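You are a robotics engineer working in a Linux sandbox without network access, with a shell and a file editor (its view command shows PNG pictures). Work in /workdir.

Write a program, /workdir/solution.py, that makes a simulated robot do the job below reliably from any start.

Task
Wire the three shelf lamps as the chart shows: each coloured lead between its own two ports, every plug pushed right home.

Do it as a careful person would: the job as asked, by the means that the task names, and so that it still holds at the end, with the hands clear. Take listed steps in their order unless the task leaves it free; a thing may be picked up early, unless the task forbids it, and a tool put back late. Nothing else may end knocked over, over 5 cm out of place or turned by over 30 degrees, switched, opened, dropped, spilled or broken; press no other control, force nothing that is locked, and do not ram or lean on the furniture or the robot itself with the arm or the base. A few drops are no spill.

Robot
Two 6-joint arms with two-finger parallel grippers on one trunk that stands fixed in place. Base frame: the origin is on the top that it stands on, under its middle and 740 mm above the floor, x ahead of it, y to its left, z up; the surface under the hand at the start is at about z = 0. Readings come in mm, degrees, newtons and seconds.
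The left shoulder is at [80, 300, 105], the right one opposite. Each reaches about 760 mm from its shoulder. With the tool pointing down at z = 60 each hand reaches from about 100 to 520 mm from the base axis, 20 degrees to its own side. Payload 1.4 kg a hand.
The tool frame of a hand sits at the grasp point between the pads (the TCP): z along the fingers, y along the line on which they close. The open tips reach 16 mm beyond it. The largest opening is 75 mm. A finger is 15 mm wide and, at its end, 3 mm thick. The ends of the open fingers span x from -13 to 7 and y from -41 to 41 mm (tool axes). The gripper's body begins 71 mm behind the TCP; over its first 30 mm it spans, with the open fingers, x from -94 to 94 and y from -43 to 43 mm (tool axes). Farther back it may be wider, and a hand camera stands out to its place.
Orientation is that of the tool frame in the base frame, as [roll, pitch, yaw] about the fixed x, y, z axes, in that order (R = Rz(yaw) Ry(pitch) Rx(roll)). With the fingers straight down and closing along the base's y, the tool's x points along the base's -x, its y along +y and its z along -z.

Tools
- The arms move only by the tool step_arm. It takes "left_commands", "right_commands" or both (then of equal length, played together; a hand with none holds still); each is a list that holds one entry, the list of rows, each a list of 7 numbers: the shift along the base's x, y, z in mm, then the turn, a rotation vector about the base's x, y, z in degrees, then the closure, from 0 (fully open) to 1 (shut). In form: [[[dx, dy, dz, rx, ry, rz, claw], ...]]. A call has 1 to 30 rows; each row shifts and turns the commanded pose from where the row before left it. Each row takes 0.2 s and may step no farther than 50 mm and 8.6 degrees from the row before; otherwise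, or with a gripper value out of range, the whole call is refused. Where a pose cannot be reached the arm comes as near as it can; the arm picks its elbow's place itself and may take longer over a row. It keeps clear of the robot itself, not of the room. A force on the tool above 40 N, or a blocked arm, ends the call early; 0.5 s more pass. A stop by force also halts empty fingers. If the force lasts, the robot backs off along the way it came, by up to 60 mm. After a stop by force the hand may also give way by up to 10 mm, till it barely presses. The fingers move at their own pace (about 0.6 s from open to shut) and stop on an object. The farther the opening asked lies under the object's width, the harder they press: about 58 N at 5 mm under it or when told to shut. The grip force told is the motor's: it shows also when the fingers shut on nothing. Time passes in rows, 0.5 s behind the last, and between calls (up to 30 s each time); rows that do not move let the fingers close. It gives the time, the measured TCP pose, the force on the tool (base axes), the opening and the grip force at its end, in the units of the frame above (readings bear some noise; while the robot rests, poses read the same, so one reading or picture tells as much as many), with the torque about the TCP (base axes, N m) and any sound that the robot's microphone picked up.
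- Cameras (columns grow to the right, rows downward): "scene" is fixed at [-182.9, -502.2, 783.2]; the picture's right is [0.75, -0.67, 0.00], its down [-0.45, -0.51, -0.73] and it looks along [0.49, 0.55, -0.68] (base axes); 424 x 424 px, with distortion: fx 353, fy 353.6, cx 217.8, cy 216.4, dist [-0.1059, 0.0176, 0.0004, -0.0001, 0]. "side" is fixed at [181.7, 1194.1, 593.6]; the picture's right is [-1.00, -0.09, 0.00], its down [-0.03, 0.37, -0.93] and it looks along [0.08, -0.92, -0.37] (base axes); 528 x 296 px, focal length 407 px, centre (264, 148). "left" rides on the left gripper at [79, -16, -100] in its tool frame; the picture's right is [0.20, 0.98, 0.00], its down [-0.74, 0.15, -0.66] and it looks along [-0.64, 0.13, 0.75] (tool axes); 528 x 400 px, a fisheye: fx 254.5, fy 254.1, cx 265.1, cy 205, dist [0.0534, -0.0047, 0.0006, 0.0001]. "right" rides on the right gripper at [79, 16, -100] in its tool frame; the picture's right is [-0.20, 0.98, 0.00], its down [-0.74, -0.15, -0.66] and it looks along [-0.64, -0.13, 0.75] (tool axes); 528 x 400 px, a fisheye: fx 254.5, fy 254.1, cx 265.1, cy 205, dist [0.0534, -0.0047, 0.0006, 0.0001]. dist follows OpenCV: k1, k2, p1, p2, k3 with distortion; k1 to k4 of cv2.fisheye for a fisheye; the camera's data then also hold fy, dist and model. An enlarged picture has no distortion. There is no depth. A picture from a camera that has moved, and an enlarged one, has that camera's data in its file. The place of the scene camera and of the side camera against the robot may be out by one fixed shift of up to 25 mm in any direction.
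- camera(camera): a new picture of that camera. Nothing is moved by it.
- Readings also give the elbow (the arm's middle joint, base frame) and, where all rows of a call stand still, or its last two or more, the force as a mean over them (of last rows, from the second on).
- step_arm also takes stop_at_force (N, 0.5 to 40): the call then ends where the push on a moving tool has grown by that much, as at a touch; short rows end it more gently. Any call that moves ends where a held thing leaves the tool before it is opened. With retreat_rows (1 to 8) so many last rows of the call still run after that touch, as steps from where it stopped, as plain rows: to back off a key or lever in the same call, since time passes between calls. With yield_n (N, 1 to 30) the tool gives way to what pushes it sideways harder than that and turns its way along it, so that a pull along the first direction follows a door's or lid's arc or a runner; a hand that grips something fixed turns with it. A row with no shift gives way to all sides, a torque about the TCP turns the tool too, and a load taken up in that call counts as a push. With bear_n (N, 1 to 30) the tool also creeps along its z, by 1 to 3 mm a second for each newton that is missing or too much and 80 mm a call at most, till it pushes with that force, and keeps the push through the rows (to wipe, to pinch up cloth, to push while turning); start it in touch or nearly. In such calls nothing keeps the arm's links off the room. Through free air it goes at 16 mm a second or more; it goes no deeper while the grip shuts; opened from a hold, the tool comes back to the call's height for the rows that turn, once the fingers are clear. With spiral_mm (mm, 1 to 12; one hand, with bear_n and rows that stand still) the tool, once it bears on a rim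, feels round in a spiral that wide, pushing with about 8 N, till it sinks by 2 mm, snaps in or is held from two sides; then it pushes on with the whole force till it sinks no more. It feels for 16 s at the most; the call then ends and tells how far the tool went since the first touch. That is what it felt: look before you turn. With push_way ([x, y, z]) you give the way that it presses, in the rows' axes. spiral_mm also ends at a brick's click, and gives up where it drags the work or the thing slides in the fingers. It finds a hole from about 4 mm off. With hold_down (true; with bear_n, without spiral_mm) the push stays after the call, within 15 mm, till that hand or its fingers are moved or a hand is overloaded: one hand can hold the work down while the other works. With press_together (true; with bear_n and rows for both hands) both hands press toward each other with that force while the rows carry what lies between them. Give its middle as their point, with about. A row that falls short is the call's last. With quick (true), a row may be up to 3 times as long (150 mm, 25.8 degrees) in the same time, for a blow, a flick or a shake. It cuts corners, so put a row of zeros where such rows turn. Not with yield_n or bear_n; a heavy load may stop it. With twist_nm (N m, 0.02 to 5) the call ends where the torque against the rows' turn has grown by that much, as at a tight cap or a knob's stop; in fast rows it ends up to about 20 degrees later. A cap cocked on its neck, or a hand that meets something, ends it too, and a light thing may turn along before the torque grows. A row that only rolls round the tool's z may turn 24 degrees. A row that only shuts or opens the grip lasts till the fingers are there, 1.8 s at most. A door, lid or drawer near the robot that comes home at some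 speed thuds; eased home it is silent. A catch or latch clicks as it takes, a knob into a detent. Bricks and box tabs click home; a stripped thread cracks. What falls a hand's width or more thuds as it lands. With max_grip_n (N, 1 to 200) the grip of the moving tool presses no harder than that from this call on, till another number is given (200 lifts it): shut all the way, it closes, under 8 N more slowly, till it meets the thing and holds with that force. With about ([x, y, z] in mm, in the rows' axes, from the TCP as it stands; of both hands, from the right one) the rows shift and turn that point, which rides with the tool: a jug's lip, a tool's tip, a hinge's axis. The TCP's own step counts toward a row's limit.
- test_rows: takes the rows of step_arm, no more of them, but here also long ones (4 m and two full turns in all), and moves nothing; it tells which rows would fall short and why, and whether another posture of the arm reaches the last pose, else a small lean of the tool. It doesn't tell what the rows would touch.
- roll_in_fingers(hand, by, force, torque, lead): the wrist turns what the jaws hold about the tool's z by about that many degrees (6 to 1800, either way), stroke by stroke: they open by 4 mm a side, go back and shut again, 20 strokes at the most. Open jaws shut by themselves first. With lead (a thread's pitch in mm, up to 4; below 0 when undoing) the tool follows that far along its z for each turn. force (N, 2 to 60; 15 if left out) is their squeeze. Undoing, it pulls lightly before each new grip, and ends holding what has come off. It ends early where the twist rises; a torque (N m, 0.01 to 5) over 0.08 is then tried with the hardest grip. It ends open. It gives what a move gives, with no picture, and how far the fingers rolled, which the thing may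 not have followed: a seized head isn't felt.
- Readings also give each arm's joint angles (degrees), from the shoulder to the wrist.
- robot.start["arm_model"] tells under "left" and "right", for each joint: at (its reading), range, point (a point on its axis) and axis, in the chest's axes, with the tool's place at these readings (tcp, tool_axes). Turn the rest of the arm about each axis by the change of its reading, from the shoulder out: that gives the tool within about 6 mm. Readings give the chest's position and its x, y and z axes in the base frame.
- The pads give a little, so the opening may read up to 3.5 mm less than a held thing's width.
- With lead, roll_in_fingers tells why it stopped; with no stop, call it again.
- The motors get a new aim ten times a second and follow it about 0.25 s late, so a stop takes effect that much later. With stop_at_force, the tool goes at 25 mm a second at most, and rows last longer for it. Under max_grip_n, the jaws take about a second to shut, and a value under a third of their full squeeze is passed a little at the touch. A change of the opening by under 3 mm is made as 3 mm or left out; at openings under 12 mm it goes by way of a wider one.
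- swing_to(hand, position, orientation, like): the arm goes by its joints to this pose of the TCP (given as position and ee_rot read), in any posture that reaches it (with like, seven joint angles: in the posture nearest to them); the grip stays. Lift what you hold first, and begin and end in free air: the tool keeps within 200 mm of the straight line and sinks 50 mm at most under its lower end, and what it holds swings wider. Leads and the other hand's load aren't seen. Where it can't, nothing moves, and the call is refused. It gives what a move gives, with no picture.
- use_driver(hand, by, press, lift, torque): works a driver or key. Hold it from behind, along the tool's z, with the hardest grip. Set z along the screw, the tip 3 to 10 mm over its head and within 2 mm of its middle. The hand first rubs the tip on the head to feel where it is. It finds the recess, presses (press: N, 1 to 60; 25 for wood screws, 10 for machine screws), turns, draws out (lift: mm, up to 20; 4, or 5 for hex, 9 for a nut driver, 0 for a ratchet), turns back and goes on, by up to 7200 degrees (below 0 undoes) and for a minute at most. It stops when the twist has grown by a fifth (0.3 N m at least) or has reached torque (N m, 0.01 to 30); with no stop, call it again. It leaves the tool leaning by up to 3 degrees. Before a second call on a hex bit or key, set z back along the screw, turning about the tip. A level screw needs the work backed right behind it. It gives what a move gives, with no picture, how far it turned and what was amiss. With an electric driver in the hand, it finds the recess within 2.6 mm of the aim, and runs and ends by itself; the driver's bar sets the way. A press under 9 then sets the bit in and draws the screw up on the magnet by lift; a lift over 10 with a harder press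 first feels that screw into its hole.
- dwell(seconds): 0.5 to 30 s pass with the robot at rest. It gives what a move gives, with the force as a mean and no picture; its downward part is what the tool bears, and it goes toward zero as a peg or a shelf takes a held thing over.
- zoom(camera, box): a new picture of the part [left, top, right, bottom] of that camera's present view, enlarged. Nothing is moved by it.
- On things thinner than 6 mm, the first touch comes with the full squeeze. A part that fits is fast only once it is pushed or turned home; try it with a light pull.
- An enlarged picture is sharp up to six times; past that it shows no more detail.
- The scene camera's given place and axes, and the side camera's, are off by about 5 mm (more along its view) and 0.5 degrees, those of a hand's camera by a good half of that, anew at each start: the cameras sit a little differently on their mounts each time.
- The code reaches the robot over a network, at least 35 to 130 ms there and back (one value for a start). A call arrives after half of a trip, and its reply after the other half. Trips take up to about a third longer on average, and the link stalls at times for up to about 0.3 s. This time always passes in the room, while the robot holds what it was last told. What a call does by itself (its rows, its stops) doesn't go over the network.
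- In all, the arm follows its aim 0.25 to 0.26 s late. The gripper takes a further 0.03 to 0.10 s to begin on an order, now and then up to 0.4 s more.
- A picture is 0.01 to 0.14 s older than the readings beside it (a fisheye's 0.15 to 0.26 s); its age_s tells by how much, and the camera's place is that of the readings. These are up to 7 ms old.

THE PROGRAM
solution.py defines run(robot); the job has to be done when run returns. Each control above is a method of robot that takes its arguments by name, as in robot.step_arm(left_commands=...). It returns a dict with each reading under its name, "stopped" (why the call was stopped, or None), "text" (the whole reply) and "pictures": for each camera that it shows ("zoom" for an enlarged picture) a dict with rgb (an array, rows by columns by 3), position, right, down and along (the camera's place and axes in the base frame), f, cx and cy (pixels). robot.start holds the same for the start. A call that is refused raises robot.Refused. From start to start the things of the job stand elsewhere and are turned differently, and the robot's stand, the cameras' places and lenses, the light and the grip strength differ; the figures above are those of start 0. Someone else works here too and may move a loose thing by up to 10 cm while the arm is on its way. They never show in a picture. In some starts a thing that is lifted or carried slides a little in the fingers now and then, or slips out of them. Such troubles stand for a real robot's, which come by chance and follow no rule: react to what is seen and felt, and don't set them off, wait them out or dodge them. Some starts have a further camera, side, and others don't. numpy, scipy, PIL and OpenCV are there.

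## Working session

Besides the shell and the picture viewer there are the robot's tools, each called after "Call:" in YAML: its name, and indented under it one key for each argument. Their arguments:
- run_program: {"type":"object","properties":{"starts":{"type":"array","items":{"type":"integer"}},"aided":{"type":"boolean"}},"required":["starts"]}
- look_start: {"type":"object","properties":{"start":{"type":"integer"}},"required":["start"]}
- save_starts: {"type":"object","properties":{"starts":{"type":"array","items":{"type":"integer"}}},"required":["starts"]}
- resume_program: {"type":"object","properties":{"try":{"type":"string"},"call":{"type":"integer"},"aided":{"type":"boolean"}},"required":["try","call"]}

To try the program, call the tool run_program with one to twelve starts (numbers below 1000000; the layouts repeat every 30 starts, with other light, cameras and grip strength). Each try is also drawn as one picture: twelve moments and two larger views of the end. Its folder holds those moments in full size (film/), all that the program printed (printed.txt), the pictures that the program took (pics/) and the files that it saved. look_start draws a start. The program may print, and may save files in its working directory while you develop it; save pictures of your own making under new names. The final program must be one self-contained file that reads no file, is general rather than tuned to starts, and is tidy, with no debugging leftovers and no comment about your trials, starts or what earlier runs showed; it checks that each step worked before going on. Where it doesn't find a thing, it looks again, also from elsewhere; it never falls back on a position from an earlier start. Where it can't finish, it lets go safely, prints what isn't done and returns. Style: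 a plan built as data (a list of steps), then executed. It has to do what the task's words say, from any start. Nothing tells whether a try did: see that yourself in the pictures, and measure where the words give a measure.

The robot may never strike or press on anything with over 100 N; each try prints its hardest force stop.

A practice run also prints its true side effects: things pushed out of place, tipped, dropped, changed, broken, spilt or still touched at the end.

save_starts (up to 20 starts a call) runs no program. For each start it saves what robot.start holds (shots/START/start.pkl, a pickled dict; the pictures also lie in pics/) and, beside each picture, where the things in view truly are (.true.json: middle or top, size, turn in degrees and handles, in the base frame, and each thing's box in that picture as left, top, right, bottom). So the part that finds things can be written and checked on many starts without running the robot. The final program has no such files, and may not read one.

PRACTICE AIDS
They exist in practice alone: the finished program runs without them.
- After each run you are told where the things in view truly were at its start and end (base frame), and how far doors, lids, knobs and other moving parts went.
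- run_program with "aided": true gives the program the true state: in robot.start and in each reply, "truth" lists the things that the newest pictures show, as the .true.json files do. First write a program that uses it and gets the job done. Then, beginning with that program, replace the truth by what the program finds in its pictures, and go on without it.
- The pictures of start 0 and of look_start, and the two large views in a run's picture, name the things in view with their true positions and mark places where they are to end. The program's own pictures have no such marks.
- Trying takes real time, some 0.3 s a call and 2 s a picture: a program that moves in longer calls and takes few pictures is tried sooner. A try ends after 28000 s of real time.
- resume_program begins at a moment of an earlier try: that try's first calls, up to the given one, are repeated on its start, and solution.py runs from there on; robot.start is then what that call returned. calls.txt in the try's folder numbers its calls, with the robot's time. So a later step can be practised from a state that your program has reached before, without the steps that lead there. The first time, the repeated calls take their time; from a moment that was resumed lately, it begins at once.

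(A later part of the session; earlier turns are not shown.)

```bash
cd /workdir; cat src/e_arm.py src/f_room.py src/i_plan.py
```

```text
# ---------------------------------------------------------------- the arms

FRICTION = np.array([0.4, 1.0, 1.0, 1.15, 0.85, 0.9])           # degrees that a joint trails its aim
STIFFNESS = np.radians([80, 80, 80, 10, 10, 10]) * 1000         # N mm to a degree
TURNING = [0, 1, 3, 4, 5, 6]
BOARD_AHEAD = 450                                               # the middle of the search for the board
DOWN = np.diag([-1.0, 1.0, -1.0])


def leaning(place, heading, lean):
    """The tool's pose with the fingers pointing down, and forward along this heading by the lean."""
    return pose(place, turn(Z * heading) @ turn(-Y * lean) @ DOWN)


class Chain:
    """The kinematics of one arm in the robot's base frame."""

    def __init__(self, model, chest):
        self.rest = np.array(model["at"])[TURNING]
        self.low, self.high = np.array(model["range"])[TURNING].T
        self.points = np.array(model["point"])[TURNING] + chest
        self.axes = unit(np.array(model["axis"])[TURNING])
        self.tool = pose(np.add(model["tcp"], chest), squared_up(np.transpose(model["tool_axes"])))

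    def links(self, joints):
        """The tool's pose, and a point on each joint's axis with that axis."""
        frame, pivots, axes = np.eye(4), [], []
        for axis, point, angle in zip(self.axes, self.points, joints - self.rest):
            pivots.append(carry(frame, point))
            axes.append(frame[:3, :3] @ axis)
            swing = turn(axis * angle)
            frame = frame @ pose(point - swing @ point, swing)
        return frame @ self.tool, np.array(pivots), np.array(axes)

    def forward(self, joints):
        return self.links(joints)[0]

    def slopes(self, joints, point=(0, 0, 0)):
        """The tool's pose, and how a point of it shifts and turns with each joint."""
        tool, pivots, axes = self.links(joints)
        return tool, np.vstack([np.radians(np.cross(axes, carry(tool, point) - pivots)).T, axes.T])

    def inverse(self, goal, joints=None):
        if joints is None:
            out = carry(goal, -166 * Z) - self.points[0]
            bearing, mirror = np.degrees(np.arctan2(out[1], out[0])), np.sign(self.axes[0, 2])
            roll = wrapped(heading_of(goal @ pose(axes=turn(Z * 90))) - 90 - bearing)
            joints = np.array([mirror * bearing, 15, 100, 50, 90, -mirror * roll])
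        for _ in range(25):
            tool, slopes = self.slopes(joints)
            error = np.r_[goal[:3, 3] - tool[:3, 3], turn_of(goal[:3, :3] @ tool[:3, :3].T)]
            if np.abs(error).max() < 0.005:
                return joints
            step = np.linalg.lstsq(slopes, error, rcond=1e-4)[0]
            joints = joints + step * min(1, 20 / np.abs(step).max())
        return None

    def margin(self, joints):
        """Degrees left to the nearest limit, or to the stretched elbow."""
        return min((joints - self.low).min(), (self.high - joints).min(), (joints[2] - 18) / 2)

    def cramped(self, joints):
        """Whether the hand is so near its own shoulder that only the robot can tell if it is clear."""
        hand = carry(self.forward(joints), HAND_SKIN)
        near = np.linalg.norm(hand[:, :2] - self.points[0, :2], axis=1) < 80
        return joints[2] > 144 or (near & (hand[:, 2] < 180)).any()


class Arm:
    """One arm with its camera. It learns from its pictures of the board where it truly is."""

    def __init__(self, robot, side):
        self.robot, self.side, self.heard_pop = robot, side, False
        self.chain = Chain(robot.start["arm_model"][side], robot.start["chest position"])
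        self.read(robot.start)
        self.aim, self.bias = self.chain.forward(self.joints), np.zeros(6)
        self.gap, self.held, self.wide = 75.0, None, None
        self.mount = camera_mount(side)
        self.stand, self.errors, self.fixes = pose(-BOARD_AHEAD * X), np.zeros(18), []
        self.local, self.local_joints = np.zeros(6), self.joints

    def call(self, control, **arguments):
        """Use one of the robot's controls, and listen for a plug that pops out of its port."""
        reply = control(**arguments)
        self.heard_pop |= "pop" in reply["text"]
        return reply

    def read(self, reply):
        self.reply = reply  #dbg
        told = np.array(reply[self.side + "_joint angles"])[TURNING]
        axes = Rotation.from_euler("xyz", reply[self.side + "_ee_rot"], degrees=True).as_matrix()
        joints = self.chain.inverse(pose(reply[self.side + "_position"], axes), told)
        self.joints = told if joints is None else joints
        self.opening, self.time = reply[self.side + "_finger_gap"], reply["time"]

    # ---- where the tool truly is

    def base(self, errors=None):
        errors = self.errors if errors is None else errors
        return pose((*errors[:2], 0), turn(Z * errors[2])) @ self.stand

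    def modelled(self, joints, errors):
        """The tool's pose with the base's place, joint offsets, sag and a last twist put right."""
        sag = np.r_[0, errors[9:12], 0, 0] * (joints - self.chain.rest) / 100
        return self.base(errors) @ self.chain.forward(joints + errors[3:9] + sag) @ twist(errors[12:])

    def tool(self, joints=None):
        joints = self.joints if joints is None else joints
        fade = np.exp(-0.5 * np.sum(((joints - self.local_joints) / 20) ** 2))
        return self.modelled(joints, self.errors) @ twist(fade * self.local)

    def own_side(self, place, heading, lean):
        """A pose that is given in the base frame for the left arm, mirrored for the right one."""
        sign = 1 if self.side == "left" else -1
        return self.base() @ leaning(np.multiply(place, [1, sign, 1]), heading * sign, lean)

    def joints_for(self, goal, near=None):
        """The joint readings at which the tool truly has this pose, or None if it is out of reach."""
        back = inverse(self.base())
        joints = self.chain.inverse(back @ goal) if near is None else near
        for _ in range(3):
            if joints is not None:
                error = inverse(back @ self.tool(joints)) @ self.chain.forward(joints)
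                joints = self.chain.inverse(back @ goal @ error, joints)
        return joints if joints is not None and self.chain.margin(joints) > 0 else None

    def learn(self, fix, joints):
        """Take in where the camera was seen to be at these joint readings."""
        slack = np.diag(np.square([0.6, 0.6, 0.6, 0.2, 0.2, 0.2]))
        weight = np.linalg.cholesky(np.linalg.inv(np.linalg.inv(fix.information) + slack)).T
        self.fixes = self.fixes[:6] + self.fixes[6:][-20:] + [(joints, inverse(fix.frame), weight)]
        spread = [30, 30, 5] + [2] * 6 + [1.5] * 3 + [1.5] * 3 + [0.5] * 3

        def errors(x):
            return np.concatenate([w @ twist_of(seen @ self.modelled(angles, x) @ self.mount)
                                   for angles, seen, w in self.fixes])

        self.errors, _ = solve(errors, self.errors, spread, outlier=3, rounds=2 if len(self.fixes) > 4 else 6)
        camera = self.modelled(joints, self.errors) @ self.mount
        step = np.linalg.solve(fix.information + np.linalg.inv(4 * slack),
                               fix.information @ twist_of(inverse(camera) @ fix.frame))
        self.local, self.local_joints = twist_of(self.mount @ twist(step) @ inverse(self.mount)), joints

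    # ---- pictures

    def view(self, picture, margin):
        view = View(picture, self.tool() @ self.mount)
        gap = self.opening if self.held is None else 2 * RADIUS
        view.hidden = np.maximum(view.hidden, hand_cover(view, self.mount, gap, margin))
        return view

    def look(self, margin=1.0):
        self.wide = self.view(self.call(self.robot.camera, camera=self.side)["pictures"][self.side], margin)
        return self.wide

    def zoom(self, place, width):
        """An enlarged picture of this many millimetres around a place."""
        frame = self.tool() @ self.mount
        half = np.clip(self.wide.scale(place, frame) * width / 2, 40, 150)
        middle = np.clip(self.wide.project(place, frame), half, self.wide.size - half)
        box = [int(round(k)) for k in (*(middle - half), *(middle + half))]
        return self.view(self.call(self.robot.zoom, camera=self.side, box=box)["pictures"]["zoom"], 0.3)

    # ---- moving

    def play(self, aims, gap=None, **limits):
        """Send the motors through these joint angles. Gives the robot's replies as text."""
        self.gap = self.gap if gap is None else gap
        claw = float(np.clip(1 - self.gap / 75, 0, 1))
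        rows, aim = [], self.aim
        for joints in aims:
            goal = self.chain.forward(np.clip(joints + self.bias, self.chain.low + 2, self.chain.high - 2))
            size = max(np.linalg.norm(goal[:3, 3] - aim[:3, 3]) / 45,
                       np.linalg.norm(turn_of(goal[:3, :3] @ aim[:3, :3].T)) / 8)
            for left in range(int(size) + 1, 0, -1):
                part = blend(aim, goal, 1 / left)
                shift = np.round(part[:3, 3] - aim[:3, 3], 1)
                swing = np.round(turn_of(part[:3, :3] @ aim[:3, :3].T), 1)
                aim = pose(aim[:3, 3] + shift, turn(swing) @ aim[:3, :3])
                rows.append(([*shift.tolist(), *swing.tolist(), claw], aim))
        text = ""
        for first in range(0, len(rows), 30):
            batch = rows[first:first + 30]
            reply = self.call(self.robot.step_arm, **{self.side + "_commands": [[row for row, _ in batch]]}, **limits)
            self.read(reply)
            self.aim, text = batch[-1][1], text + reply["text"]
            trace(self, reply)  #dbg
            if reply["stopped"] or "out of reach" in reply["text"]:
                self.aim, self.bias = self.chain.forward(self.joints), np.zeros(6)
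                if reply["stopped"]:
                    raise Stopped(f"the {self.side} arm was stopped ({reply['stopped']})", text)
                raise Short(f"the {self.side} arm fell short", text)
        return text

    def hindered(self, path):
        """Whether the robot finds that the arm would meet its body on a path, or a little nearer in."""
        if not any(map(self.chain.cramped, path)):
            return False
        rows, aim = [], self.aim
        for joints in path[::-len(path) // 15][::-1]:
            goal = self.chain.forward(joints)
            goal = shifted(goal, 7 * unit((self.chain.points[0] - goal[:3, 3]) * [1, 1, 0]) * (len(path) == 1))
            rows.append([*(goal - aim)[:3, 3].tolist(), *turn_of(goal[:3, :3] @ aim[:3, :3].T).tolist(), 0.5])
            aim = goal
        text = self.robot.test_rows(**{self.side + "_commands": [rows]})["text"]
        note("    test", len(path), text[:150])  #dbg
        return "fall short" in text

    def line(self, joints, goal, step):
        """Joint angles along a straight line of the tool from these angles on, or None."""
        start, path = self.tool(joints), [joints]
        size = max(np.linalg.norm(goal[:3, 3] - start[:3, 3]) / step,
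                   np.linalg.norm(turn_of(goal[:3, :3] @ start[:3, :3].T)) / min(7, step / 3))
        for share in np.linspace(0, 1, int(size) + 2)[1:]:
            path.append(self.joints_for(blend(start, goal, share), path[-1]))
            if path[-1] is None:
                return None
        return path[1:]

    def follow(self, path, gap=None, **limits):
        """Go along a path of joint angles, each joint led ahead by its friction."""
        lead, aims = np.zeros(6), []
        for before, joints in zip([self.joints, *path], path):
            lead = np.clip(lead + 8 * (joints - before), -FRICTION, FRICTION)
            aims.append(joints + 0.8 * lead)
        self.play(aims + path[-1:], gap, **limits)

    def move(self, goal, step, **limits):
        path = self.line(self.joints, goal, step)
        if path is None:
            raise Trouble(f"the {self.side} arm can't go that way")
        self.follow(path, **limits)

    def settle(self, goal, within=(2.5, 2.5, 0.9), tries=3):
        """Come to rest at a pose close by. Swinging the aims ever less leaves no friction standing."""
        joints = self.joints_for(goal, self.joints)
        if joints is None:
            raise Trouble(f"the {self.side} arm can't reach there")
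        sizes = [*np.repeat([1.3, -1.15, 1.0, -0.85, 0.7, -0.5], 2), 0]
        for _ in range(tries):
            self.play([joints + size * FRICTION * [1, 1, -1, 1, 1, 1] for size in sizes])
            self.bias = np.clip(self.bias + 0.6 * (joints - self.joints), -2, 2)
            if (np.abs(self.tool()[:3, 3] - goal[:3, 3]) < within).all():
                break

    def strain(self, joints, force):
        """How far the aims have to lead to press on the held plug with this force."""
        slopes = self.chain.slopes(joints, self.held[:3, 3])[1][:3]
        return slopes.T @ (force @ self.base()[:3, :3]) * np.degrees(1) / STIFFNESS

    def grip(self, gap):
        self.play([self.joints] * 4, gap)


# ---------------------------------------------------------------- keeping clear

def spaced(corners, pitch):
    """Points along the lines between all of these corners."""
    corners = np.array(corners, float)
    return np.vstack([np.linspace(a, b, int(np.linalg.norm(b - a) / pitch) + 2)
                      for k, a in enumerate(corners) for b in corners[k + 1:]])


FINGER_SKIN = np.vstack([spaced(FINGER_PARTS[0], 7), spaced(FINGER_PARTS[1], 14),
                         spaced([(-52, 0, -47), (-52, 18, -50), (-94, 0, -66), (-94, 18, -66)], 10)])
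HAND_SKIN = np.vstack([spaced([(x, y, z) for x in (-94, 20) for y in (-43, 43) for z in (-71, -101)], 16),
                       spaced([(x, y, z) for x in (60, 97) for y in (-38, 38) for z in (-88, -130)], 16),
                       spaced([(x, y, z) for x in (-35, 35) for y in (-35, 35) for z in (-101, -200)], 25)])
FIXTURES = [(low, high) for low, high, _ in BOXES + [PLANK]] + [
    ((15, 205, 62), (50, 235, 80)), ((85, -700, 0), (400, 700, 400))] + [
    ((12, PORTS[port] - 24, 62), (70, PORTS[port] + 24, 129)) for port in PORTS if "lamp" in port]


def clearance(arm, joints, gap, taken):
    """How far the hand stays from the table, the board, the plugs in it and the rest of the robot."""
    tool, base = arm.tool(joints), arm.base()
    fingers = carry(tool, np.vstack([on_finger(FINGER_SKIN, gap, sign) for sign in (1, -1)]))
    hand = carry(tool, HAND_SKIN)
    points = np.vstack([fingers, hand])
    boxes = FIXTURES + [((-48, PORTS[port] - 5, 29), (0, PORTS[port] + 5, 39)) for port in taken]
    low, high = np.array(boxes).transpose(1, 0, 2)[:, :, None]
    room = np.linalg.norm(np.maximum(0, np.maximum(low - points, points - high)), axis=2).min()
    other = -1 if arm.side == "left" else 1
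    posts = carry(base, [(0, 0, 0)] + [(x, 320 * other, 0) for x in (60, 180, 300)])
    wrist = carry(base, arm.chain.links(joints)[1][3:5])
    sides = min(points[:, 1].min(), wrist[:, 1].min() - 40) - (PLANK[0][1] - 190)
    return min(room, sides, hand[:, 2].min() - 15, fingers[:, 2].min() + 10,
               np.linalg.norm(points[:, :2] - posts[:, None, :2], axis=2).min() - 70)


def stance(arm, tool, gap, taken, room=4, margin=3.5):
    """The joint angles for this pose of the tool if it is within reach and clear, else None."""
    joints = arm.joints_for(tool)
    if joints is None or arm.chain.margin(joints) < margin or clearance(arm, joints, gap, taken) < room:
        return None
    return None if arm.hindered([joints]) else joints


def ways(arm, goal, end, height):
    """Paths for the tool to a pose: up, across and down. It goes more slowly with a plug."""
    start, pace = arm.tool(), 35 if arm.held is None else 18
    for rise, back in ((0, 0), (0, 40), (30, 0), (30, 60), (60, 0), (60, 30), (-30, 0), (0, 100), (100, 0)):
        first, last = (shifted(tool, [min(0, -30 - back - tool[0, 3]) * (back > 0), 0,
                                      max(0, height + rise - tool[2, 3])]) for tool in (start, goal))
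        up, over = arm.line(arm.joints, first, 20), arm.joints_for(last, end)
        down = None if up is None or over is None else arm.line(over, goal, 20)
        if down is None:
            continue
        steps = int(max(7 * np.abs(over - up[-1]).max(), np.linalg.norm(first[:3, 3] - last[:3, 3])) / pace) + 2
        for across in (arm.line(up[-1], last, pace), list(np.linspace(up[-1], over, steps)[1:])):
            if across is not None and np.abs(across[-1] - over).max() < 1:
                yield up + across + down


def route(arm, goal, taken, height=75):
    """The first path to a pose that keeps well clear, or else the one that keeps clearest."""
    end = arm.joints_for(goal)
    if end is None:
        raise Trouble(f"the {arm.side} arm can't reach there")
    gap, tight = max(arm.gap, arm.opening), []
    needed = min(8, *(clearance(arm, joints, gap, taken) - 1.5 for joints in (arm.joints, end)))
    for path in ways(arm, goal, end, height):
        room = min(clearance(arm, joints, gap, taken) for joints in path)
        if room > min(1, needed) and not arm.hindered(path):
            if room > needed:
                return path
            tight.append((room, path))
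    if not tight:
        raise Short(f"the {arm.side} arm has no clear way")
    return max(tight, key=lambda way: way[0])[1]


def way_back(arm, taken):
    """A short path out of a tight posture toward the one in which the arm began, as far as it keeps clear."""
    gap, change = max(arm.gap, arm.opening), arm.chain.rest - arm.joints
    needed = min(8, clearance(arm, arm.joints, gap, taken) - 1.5)
    steps = max(5, np.abs(change).max() / 4, np.linalg.norm((arm.tool(arm.chain.rest) - arm.tool())[:3, 3]) / 10)
    path = (arm.joints + change * k / steps for k in range(1, 6))
    return list(takewhile(lambda joints: clearance(arm, joints, gap, taken) > needed, path))


# ---------------------------------------------------------------- the plan

TRIES, TIME_LIMIT = 8, 4000
Step = namedtuple("Step", "name subject action arguments")


def preparation(job):
    steps = []
    for arm in job.arms:
        steps += [Step(f"find the board with the {arm.side} hand", arm.side, job.find_board, [arm]),
                  Step(f"look over the {arm.side} side", arm.side, job.survey, [arm])]
    return steps + [Step("read the chart", "chart", job.read_chart, [])]


def wiring_plan(job):
    """The steps that are left: plugs to put in, then a look at every plug that has not had one since."""
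    ports = [port for port in job.open_ports() if job.failures[port] < TRIES]
    steps = [Step(f"put a {job.wiring[port]} plug into {port}", port, job.connect, [port]) for port in ports]
    order = list(PORTS)[::1 if job.active is job.arms[0] else -1]
    return steps or [Step(f"check {port}", port, job.check, [port]) for port in order
                     if port in job.seated - job.checked and job.failures[port] < TRIES and job.pressed[port] < 4]


def execute(job, steps):
    """Carry out steps until one fails. Gives whether all of them worked."""
    for step in steps:
        note("==", step.name)  #dbg
        try:
            step.action(*step.arguments)
        except Exception as trouble:
            if not isinstance(trouble, Trouble): import traceback; note("EXC", traceback.format_exc())  #dbg
            note("!!", trouble)  #dbg
            print(f"Could not {step.name}: {trouble}.")
            job.failures[step.subject] += 1
            job.recover()
            return False
    return True


def run(robot):
    job = Job(robot)
    if all(any(execute(job, [step]) for _ in range(3)) for step in preparation(job)):
        while (steps := wiring_plan(job)) and max(arm.time for arm in job.arms) < TIME_LIMIT:
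            note("plan", *[step.subject for step in steps])  #dbg
            execute(job, steps)
    any(execute(job, [Step("take the hands away", "hands", job.park, [])]) for _ in range(3))
    left = [port for port in PORTS if port not in job.checked]
    print("Not done: " + ", ".join(left) + "." if left else "All ten plugs are in their ports and right home.")
```

```bash
cd /workdir; sed -n 1,400p src/h_job.py
```

```text
# ---------------------------------------------------------------- ways to take a plug

LEANS = (35, 41, 28, 47, 22)        # forward leans of the tool with which a plug can be put in
OPEN = 28.0
HOME = (0.3, 0.45, 0.6)             # how far a plug may seem to stand out in the mean of 1, 2, 3 pictures
PUSH = (11, 14, 17, 20, 22, 24)     # forces, row by row
ROCKING_PUSH = (8, 15, 20, 22, *[25] * 14)
FIRM_PUSH = (2, 5, 8, 11, 14, 17, 20, 23, 26, 28, 29)
# The pads take a plug `along` behind its front face, with their ends `tips` over the table.
# With a `side` they come down so far beside it, and rake it there from under the cables.
Pinch = namedtuple("Pinch", "along gap tips side", defaults=[2.5, 0])
# `swivel` is the hand's heading against the plug's; a `direct` grasp can put the plug into its port.
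Grasp = namedtuple("Grasp", "arm pinch lean swivel direct", defaults=[0, False])
PINCHES = [Pinch(along, gap) for along in (16, 19, 13, 22, 10, 7) for gap in (OPEN, 20)]
RAKES = [Pinch(along, 18, side=sign * side) for along in (16, 20, 12) for side in range(8, 21, 4) for sign in (1, -1)]


def free_pinches(low, high):
    """The pinches that keep the fingers best off the cables around a plug, and the cost of the first."""
    x, y, costs = AROUND[..., 0], AROUND[..., 1], {}
    for pinch in PINCHES + RAKES:
        fingers = (np.abs(x + pinch.along + 1) < 9) & (np.abs(y - pinch.side) < pinch.gap / 2 + 4)
        effort = abs(pinch.along - 16) / 3 + 1.5 * (pinch.gap < OPEN) + 9 * bool(pinch.side) + abs(pinch.side) / 4
        costs[pinch] = effort + 0.5 * (low & fingers).sum() + 0.25 * (high & fingers).sum()
    least = min(costs.values())
    note("  pinch", min(costs, key=costs.get), round(least, 1), round(min(costs[p] for p in PINCHES), 1))  #dbg
    return [pinch for pinch in sorted(costs, key=costs.get)[:6] if costs[pinch] < least + 6], least


def widest(pinch):
    return max(pinch.gap, 2 * abs(pinch.side) + 20)


def grasp_pose(frame, grasp):
    """The tool's pose that has the ends of its pads on a plug that lies in this frame."""
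    tool = leaning((0, 0, 0), grasp.swivel, grasp.lean)
    corners = carry(tool, FINGER_OUTLINE[1:3])
    lowest = corners[corners[:, 2].argmin()]
    touch = lowest + turn(Z * grasp.swivel) @ X * np.sign(grasp.lean) * 2 if grasp.lean else corners.mean(0)
    return frame @ shifted(tool, [-grasp.pinch.along - touch[0], -touch[1], grasp.pinch.tips - AXIS_Z - lowest[2]])


# ---------------------------------------------------------------- the job

class Job:
    def __init__(self, robot):
        self.robot = robot
        self.arms = [Arm(robot, side) for side in ("left", "right")]
        self.active = None
        self.table = {}             # the table's tint in each camera
        self.wiring = {}            # port: the colour that the chart asks for
        self.seated = set()         # ports that have their plug
        self.checked = set()        # ports whose plug was seen to be home since a lead was last touched
        self.sightings = []         # loose plugs
        self.last_seen = {}         # colour: where a loose plug was before it went out of sight
        self.carried = None         # the colour in the hand
        self.missed = []            # places where the fingers found no cable
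        self.laid = []              # (port, arm, place) of the plugs that were laid aside
        self.failures, self.pressed = Counter(), Counter()

    def ends(self, colour):
        """The two ports of a lead, the left one first."""
        return [port for port in PORTS if self.wiring[port] == colour]

    def open_ends(self, colour):
        return [port for port in self.ends(colour) if port not in self.seated]

    def anchors(self, colour):
        return [port_place(port) for port in self.ends(colour) if port in self.seated]

    def tied(self):
        return {self.wiring[port] for port in self.seated}

    # ---- moving about

    def go(self, arm, goal, gap=None, height=75):
        """Take an arm to a pose. Only one arm is out at a time."""
        if self.active not in (None, arm):
            self.park()
        self.active, arm.bias = arm, np.clip(arm.bias, -0.6, 0.6)
        for _ in range(2):
            with suppress(Short):
                return arm.follow(route(arm, goal, self.seated, height), gap)
            note("  way back", len(way_back(arm, self.seated)))  #dbg
            with suppress(Short):
                arm.follow(way_back(arm, self.seated))
        return arm.follow(route(arm, goal, self.seated, height), gap)

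    def park(self):
        arm = self.active
        if arm is not None:
            self.go(arm, arm.own_side((265, 330, 125), 0, 8), height=110)
        self.active = None

    def clear_at(self, arm, tool, gap, shifts, but=()):
        """Whether an arm can stand at a pose with each of these shifts, clear of the seated plugs but these."""
        return all(stance(arm, shifted(tool, by), gap, self.seated.difference(but)) is not None for by in shifts)

    def hover(self, arm, tool, gap):
        """Bring the fingers over a grasp, and take a picture from there."""
        above = shifted(tool, Z * 25)
        self.go(arm, above, gap, 85)
        if np.linalg.norm(arm.tool()[:3, 3] - above[:3, 3]) > 7:
            arm.settle(above, 4)
        self.observe(arm)

    def descend(self, arm, tool):
        if (arm.tool() - tool)[2, 3] > 19:
            arm.move(shifted(tool, Z * 18), 8)
        arm.move(shifted(tool, Z * 3), 6)
        with suppress(Short):
            arm.settle(tool)
        note("  down", arm.tool()[:3, 3] - tool[:3, 3])  #dbg
        if np.abs(arm.tool()[:3, 3] - tool[:3, 3]).max() > 6:
            raise Trouble("the fingers did not get down to the lead")

    def let_go(self, arm):
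        arm.held = self.carried = None
        arm.grip(OPEN - 4)
        tool = arm.tool()
        arm.move(shifted(tool, [-6 if tool[0, 3] > -60 else 0, 0, 40]), 15)

    def nearest_arms(self, *places):
        def stretch(arm):
            shoulder = carry(arm.base(), arm.chain.points[0])
            return max(distance(place, shoulder) for place in places) - 80 * (arm is self.active)
        return sorted(self.arms, key=stretch)

    def best_in_reach(self, choices, gap):
        """Go to the cheapest of these (cost, arm, pose) that can be reached. Gives the arm, or None."""
        for _, arm, tool in sorted(choices, key=lambda choice: choice[0]):
            if stance(arm, tool, gap, self.seated, 10, 6) is not None:
                self.go(arm, tool, gap, 100)
                return arm
        return None

    # ---- seeing

    def masked(self, view):
        """Leave the seated plugs out of a picture."""
        for port in self.seated:
            ends = port_place(port) - X * np.array([[3], [BODY + 6]])
            if ((ends - view.frame[:3, 3]) @ view.frame[:3, 2] > 20).all():
                a, b = np.clip(view.project(ends), -3000, 3000).astype(int).tolist()
                cv2.line(view.hidden, a, b, 1, max(1, int(15 * view.scale(ends).max())))
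        return view

    def observe(self, arm, spread=(4, 4, 4, 1, 1, 1), reaches=(8, 5, 3, 2)):
        """Take a picture, and put the arm's idea of its own place right by the board in it."""
        view = self.masked(arm.look())
        fix = fit_board(view, view.frame, [port for port in PORTS if port not in self.seated], reaches, spread)
        view.fixed = fix is not None and fix.share > 0.5
        note("  fix", fix and twist_of(inverse(view.frame) @ fix.frame), fix and round(fix.share, 2), fix and len(fix.ports))  #dbg
        if view.fixed:
            arm.learn(fix, arm.joints)
            view.frame = arm.tool() @ arm.mount
        keep(view, "w", arm)  #dbg
        return view

    def close_up(self, arm, place, width):
        view = arm.zoom(place, width)
        view.maps = colour_maps(view, self.table[arm.side])
        return view

    def scan(self, arm, spot=None, colour=None):
        """Note the loose plugs in a new picture from above. Gives the picture.

        If plugs of this colour are missing from it, they are looked for in an enlarged one of the spot.
        """
        view = self.observe(arm)
        self.table[arm.side] = table_tint(view)
        view.maps = colour_maps(view, self.table[arm.side])
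        view.plugs = find_plugs(view, COLOURS)
        if colour and sum(plug.colour == colour for plug in view.plugs) < len(self.open_ends(colour)):
            close = self.masked(self.close_up(arm, spot, 240))
            keep(close, "c", arm, colour=colour, table=self.table[arm.side])  #dbg
            view.plugs += [plug for plug in find_plugs(close, [colour])
                           if all(distance(plug.middle, other.middle) > 12 for other in view.plugs)]
        for old in list(self.sightings):
            around = carry(old.frame, [(20, 0, 0), (-55, 0, 0), (-13, 20, 0), (-13, -20, 0)])
            if any(plug.colour == old.colour and distance(plug.middle, old.middle) < 30 for plug in view.plugs):
                self.sightings.remove(old)
            elif view.shows(view.project(around)).all() and view.scale(old.middle) > 0.9:
                self.sightings.remove(old)
                self.last_seen[old.colour] = old.middle
        self.sightings = view.plugs + self.sightings
        note("  seen", *[f"{p.colour[:3]}{p.frame[:2, 3]}{heading_of(p.frame):.0f}/{p.score:.2f}" for p in view.plugs])  #dbg
        return view

    def loose(self, colour):
        """The likeliest sightings of this colour, no more than there can be."""
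        plugs = sorted((plug for plug in self.sightings if plug.colour == colour), key=lambda plug: plug.score < 0.75)
        return plugs[:len(self.open_ends(colour))]

    def look_down_on(self, spot, colour=None):
        """Bring a camera as steeply over a spot as it gets, and scan. Gives None if none gets there."""
        choices = []
        for rank, arm in enumerate(self.nearest_arms(spot)):
            out = spot - carry(arm.base(), arm.chain.points[0])
            for heading, (lean, beyond) in product((0, np.degrees(np.arctan2(out[1], out[0]))), (
                    (-14, 5), (-7, 15), (0, 28), (0, 55), (0, 90), (8, 100), (18, 150))):
                tool = leaning((0, 0, 100), heading, lean)
                place = spot - turn(Z * heading) @ X * beyond - (tool @ arm.mount)[:3, 3]
                tool = shifted(tool, [min(place[0], -35), place[1], 0])
                choices.append((distance((tool @ arm.mount)[:3, 3], spot) + 40 * rank + 0.3 * abs(heading), arm, tool))
        arm = self.best_in_reach(choices, 60)
        return arm and self.scan(arm, spot, colour)

    # ---- first steps

    def find_board(self, arm):
        """Learn where the board stands and how the camera sits on the hand."""
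        for place in (None, (350, 260, 130), (350, 130, 130), (330, 380, 150)):
            if place is not None:
                self.go(arm, arm.own_side(place, 0, 10), 75)
            view, joints = arm.look(4), arm.joints
            fix = search_board(view)
            note(arm.side, "board", fix and fix.frame[:3, 3], fix and round(fix.share, 2))  #dbg
            if fix is not None and fix.share > 0.6:
                arm.stand = shifted(arm.stand, (fix.frame - view.frame)[:3, 3] * [1, 1, 0])
                break
        else:
            raise Trouble(f"the {arm.side} camera does not find the board")
        fits = []
        for place in ((250, 300, 125), (250, 200, 140), (280, 400, 140)):
            self.go(arm, arm.own_side(place, 0, 0), 75)
            picture = self.robot.camera(camera=arm.side)["pictures"][arm.side]
            fits.append(fit_mount(View(picture), camera_mount(arm.side)))
            note(arm.side, "mount", twist_of(inverse(camera_mount(arm.side)) @ fits[-1][0]), fits[-1][1])  #dbg
            if fits[-1][1] > 0.7:
                break
        arm.mount = max(fits, key=lambda fit: fit[1])[0]
        arm.learn(fix, joints)

    def survey(self, arm):
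        """Learn the arm's own errors from views of the board, and look for the plugs on its side."""
        fixed = 0
        for place, heading, lean in (((320, 240, 90), -20, 30), ((330, 110, 70), 25, 35),
                                     ((330, 200, 100), 0, 20), ((320, 300, 80), 0, 35)):
            if fixed < 2:
                self.go(arm, arm.own_side(place, heading, lean), 60)
                fixed += self.observe(arm, (8, 8, 8, 2, 2, 2), (14, 10, 6, 4, 3, 2)).fixed
        if fixed < 2:
            raise Trouble(f"the {arm.side} camera has lost the board")
        for place in ((270, 60, 125), (270, 310, 125)):
            self.go(arm, arm.own_side(place, 0, 3))
            self.scan(arm)
        note(arm.side, "errors", arm.errors)  #dbg

    def read_chart(self):
        readings = Counter()
        for place, heading, lean in (((360, 125, 190), -20, 80), ((370, 60, 180), -20, 85), ((380, 180, 190), -35, 85)):
            for arm in sorted(self.arms, key=lambda arm: arm is not self.active):
                self.go(arm, arm.own_side(place, heading, lean), 75)
                view = arm.zoom(CHART_FOOT + 150 * CHART_UP, 620)
                keep(view, "z", arm)  #dbg
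                readings += chart_readings(view)
                note("  chart", [(" ".join(c[:3] for c in k), n) for k, n in readings.most_common(2)])  #dbg
                for colours, count in readings.most_common(1):
                    if count >= 15 and count > 0.8 * readings.total():
                        self.wiring = dict(zip(PORTS, colours))
                        return
        raise Trouble("the chart could not be read")

    # ---- in which order

    def clash(self, first, later):
        """What speaks against wiring the first of these leads while the later one still lies loose.

        Its plugs should not lie among the other's cables, and its hoop should not come to lie on the
        other's plugs, nor round them, least of all if the two leads belong far apart.
        """
        ours, theirs = ([PORTS[port] for port in self.ends(colour)] for colour in (first, later))
        apart = ramp(max(ours[1] - theirs[0], theirs[1] - ours[0]), 30, 120)
        depths = np.array([hoop_depth(self.ends(first), plug.middle) for plug in self.loose(later)])
        stiff = np.array([bell(plug.middle[0], 70) for plug in self.loose(later)])
        cost = (bell(depths, 25) * (1.5 + 3 * stiff)).sum() + (0, 1 + 6 * apart, 0.3 + 3 * apart)[(depths > 0).sum()]
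        for plug, other in product(self.loose(first), self.loose(later)):
            back, side, _ = carry(inverse(other.frame), plug.middle)
            cost += 1.5 * (-230 < back < 0) * bell(side, 18)
        setbacks = [sum(self.failures[port] for port in self.ends(colour)) for colour in (first, later)]
        return cost + 1.5 * max(0, setbacks[0] - setbacks[1]) + 3 * (later in self.tied())

    def open_ports(self):
        """The ports that still want a plug, lead by lead. The plug that is ahead on a lead's way goes first."""
        wanted = [port for port in PORTS if port not in self.seated]
        colours = list(dict.fromkeys(self.wiring[port] for port in wanted))
        clashes = {pair: self.clash(*pair) for pair in permutations(colours, 2)}
        best = min(permutations(colours), key=lambda order: sum(clashes[pair] for pair in combinations(order, 2)))
        ports = []
        for colour in best:
            ends = self.open_ends(colour)
            leftward = sum(PORTS[port] - plug.middle[1] for port, plug in product(ends, self.loose(colour))) > 0
            ports += ends if leftward else ends[::-1]
        return ports

    # ---- taking a plug

    def inspect(self, plug):
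        """Look at a plug from close above. Gives it as it lies now and the cables around it, or None."""
        view = self.look_down_on(plug.middle, plug.colour)
        if view is None:
            return None
        near = [other for other in view.plugs
                if other.colour == plug.colour and distance(other.middle, plug.middle) < 30]
        plug = min(near, key=lambda other: distance(other.middle, plug.middle), default=plug)
        self.sightings = [other for other in self.sightings if other is not plug]
        close = self.close_up(self.active, carry(plug.frame, -X * 22), 140)
        frame, score = refind_plug(close, plug.frame, plug.colour)
        cables = cables_around(close, frame, plug.colour, self.tied())
        keep(close, "t", self.active, plug=frame, guess=plug.frame, colour=plug.colour, cables=cables, tied=self.tied(), table=self.table[self.active.side])  #dbg
        note("  top", frame[:2, 3], round(heading_of(frame)), round(score, 2), cables[0].sum(), cables[1].sum())  #dbg
        if score < 0.55:
            self.last_seen[plug.colour] = plug.middle
            return None
        self.sightings.insert(0, Plug(plug.colour, frame, score))
        return self.sightings[0], cables

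    def locate(self, port):
        """A loose plug for this port, freshly seen from close above, and the cables around it.

        The left plug is kept for the left port, so that the lead gets no loop.
        """
        colour, missed, found = self.wiring[port], [], None
        side = (1 if port == self.ends(colour)[0] else -1) * (1 if self.failures[port] % 4 < 3 else -1)
        grid = [np.array([x, y, 0.]) for x in (-120, -240) for y in range(-450, 451, 150)]
        for _ in range(len(grid) + 6):
            known = [plug for plug in self.loose(colour) if sum(distance(plug.middle, old) < 15 for old in missed) < 2]
            plug = max(known, key=lambda plug: side * plug.middle[1], default=None)
            if found and (plug is None or side * (plug.middle - found[0].middle)[1] < 20):
                return found
            if plug is not None:
                found = self.inspect(plug)
                missed.append(plug.middle)
            elif grid:
                grid.sort(key=lambda spot: distance(spot, self.last_seen.get(colour, port_place(port))))
                self.look_down_on(grid.pop(0), colour)
        raise Hidden(f"no loose {colour} plug was found")

    def fits(self, arm, held, port, room=2, margin=2, bend=0):
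        """Whether this arm, with its elbow bent so far, can put a plug that it holds like this into the port."""
        stances = (stance(arm, seated_frame(port, depth) @ inverse(held), OPEN, self.seated, room, margin)
                   for depth in (0, -30))
        return all(joints is not None and joints[2] > bend for joints in stances)

    def grasps(self, frame, pinches, port):
        """The ways to take a plug that lies like this, those that lead straight to the port first."""
        arms = self.nearest_arms(frame[:3, 3], port_place(port))
        bends = (90, 75, 45)[:2 + (self.failures[port] > 2)]
        direct = [(Grasp(arm, pinch, lean, 0, True), bend) for pinch in pinches[:4] for bend in bends
                  for leans in (LEANS[:3], LEANS[3:]) for arm in arms for lean in leans]
        others = [(Grasp(arm, pinch, lean, swivel), 0) for swivel in (0, 180, 25, -25, 205, 155) for pinch in pinches
                  for arm in arms for lean in (20, 0, 35, -20, -35) if swivel % 180 == 0 or pinch.gap == OPEN]
        uses = Counter(arm for other, arm, _ in self.laid if other == port)
        others.sort(key=lambda other: uses[other[0].arm] // 2)
        for grasp, bend in direct + others:
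            there = frame @ pose(Y * grasp.pinch.side)
            tool = grasp_pose(there, grasp)
            if self.clear_at(grasp.arm, tool, widest(grasp.pinch), (0 * Z, 70 * Z)) and (
                    not grasp.direct or self.fits(grasp.arm, inverse(tool) @ there, port, 4, 8, bend)):
                yield grasp

    def pinch_plug(self, grasp, frame, colour):
        """Bring the open fingers down round a plug, shut them, and note how it sits there."""
        arm, tool = grasp.arm, grasp_pose(frame, grasp)
        for _ in range(2):
            self.descend(arm, tool)
            view = arm.zoom(middle_of(frame), 55)
            closer, share = fit_near_plug(view, frame, colour, (1.5, 3, 1, 0.01, 2.5, 5))
            keep(view, "g", arm, plug=closer, guess=frame, colour=colour)  #dbg
            note("  between", twist_of(inverse(frame) @ closer), round(share, 2))  #dbg
            frame = closer if share > 0.5 else frame
            tool = grasp_pose(frame, grasp)
            slid = (arm.tool() - tool)[:3, 3] @ frame[:3, 0]
            tilted = turn_of(tool[:3, :3].T @ arm.tool()[:3, :3])[1]
            if abs(slid) < 3.5 and abs(tilted) < 7 or share < 0.7 or not self.clear_at(
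                    arm, tool, grasp.pinch.gap, [0 * Z], self.seated):
                break
        held = inverse(arm.tool()) @ frame
        along, across = unit(held[:3, 0] * [1, 0, 1]), np.sign(held[1, 1]) * Y
        arm.held = pose(held[:3, 3] * [1, 0, 1], np.column_stack([along, across, np.cross(along, across)]))
        arm.grip(0)
        note("  shut", arm.opening)  #dbg
        if not 9 < arm.opening < 12.8:
            raise Trouble(f"the fingers did not shut on the {colour} plug alone")

    def rake(self, grasp, frame):
        """Open the fingers over a plug's back to push the cables off it, and draw it between them to this frame."""
        arm, pinch = grasp.arm, grasp.pinch
        for tips, gap in ((15.5, widest(pinch)), (7.5, 14)):
            self.descend(arm, grasp_pose(frame, grasp._replace(pinch=pinch._replace(tips=tips))))
            arm.grip(gap)
            keep(arm.zoom(middle_of(frame), 90), "b", arm)  #dbg
        arm.grip(pinch.gap)

    def take(self, plug, grasp):
        arm, frame, beside = grasp.arm, plug.frame, pose(Y * grasp.pinch.side)
        self.hover(arm, grasp_pose(frame @ beside, grasp), 0 if grasp.pinch.side else grasp.pinch.gap)
```

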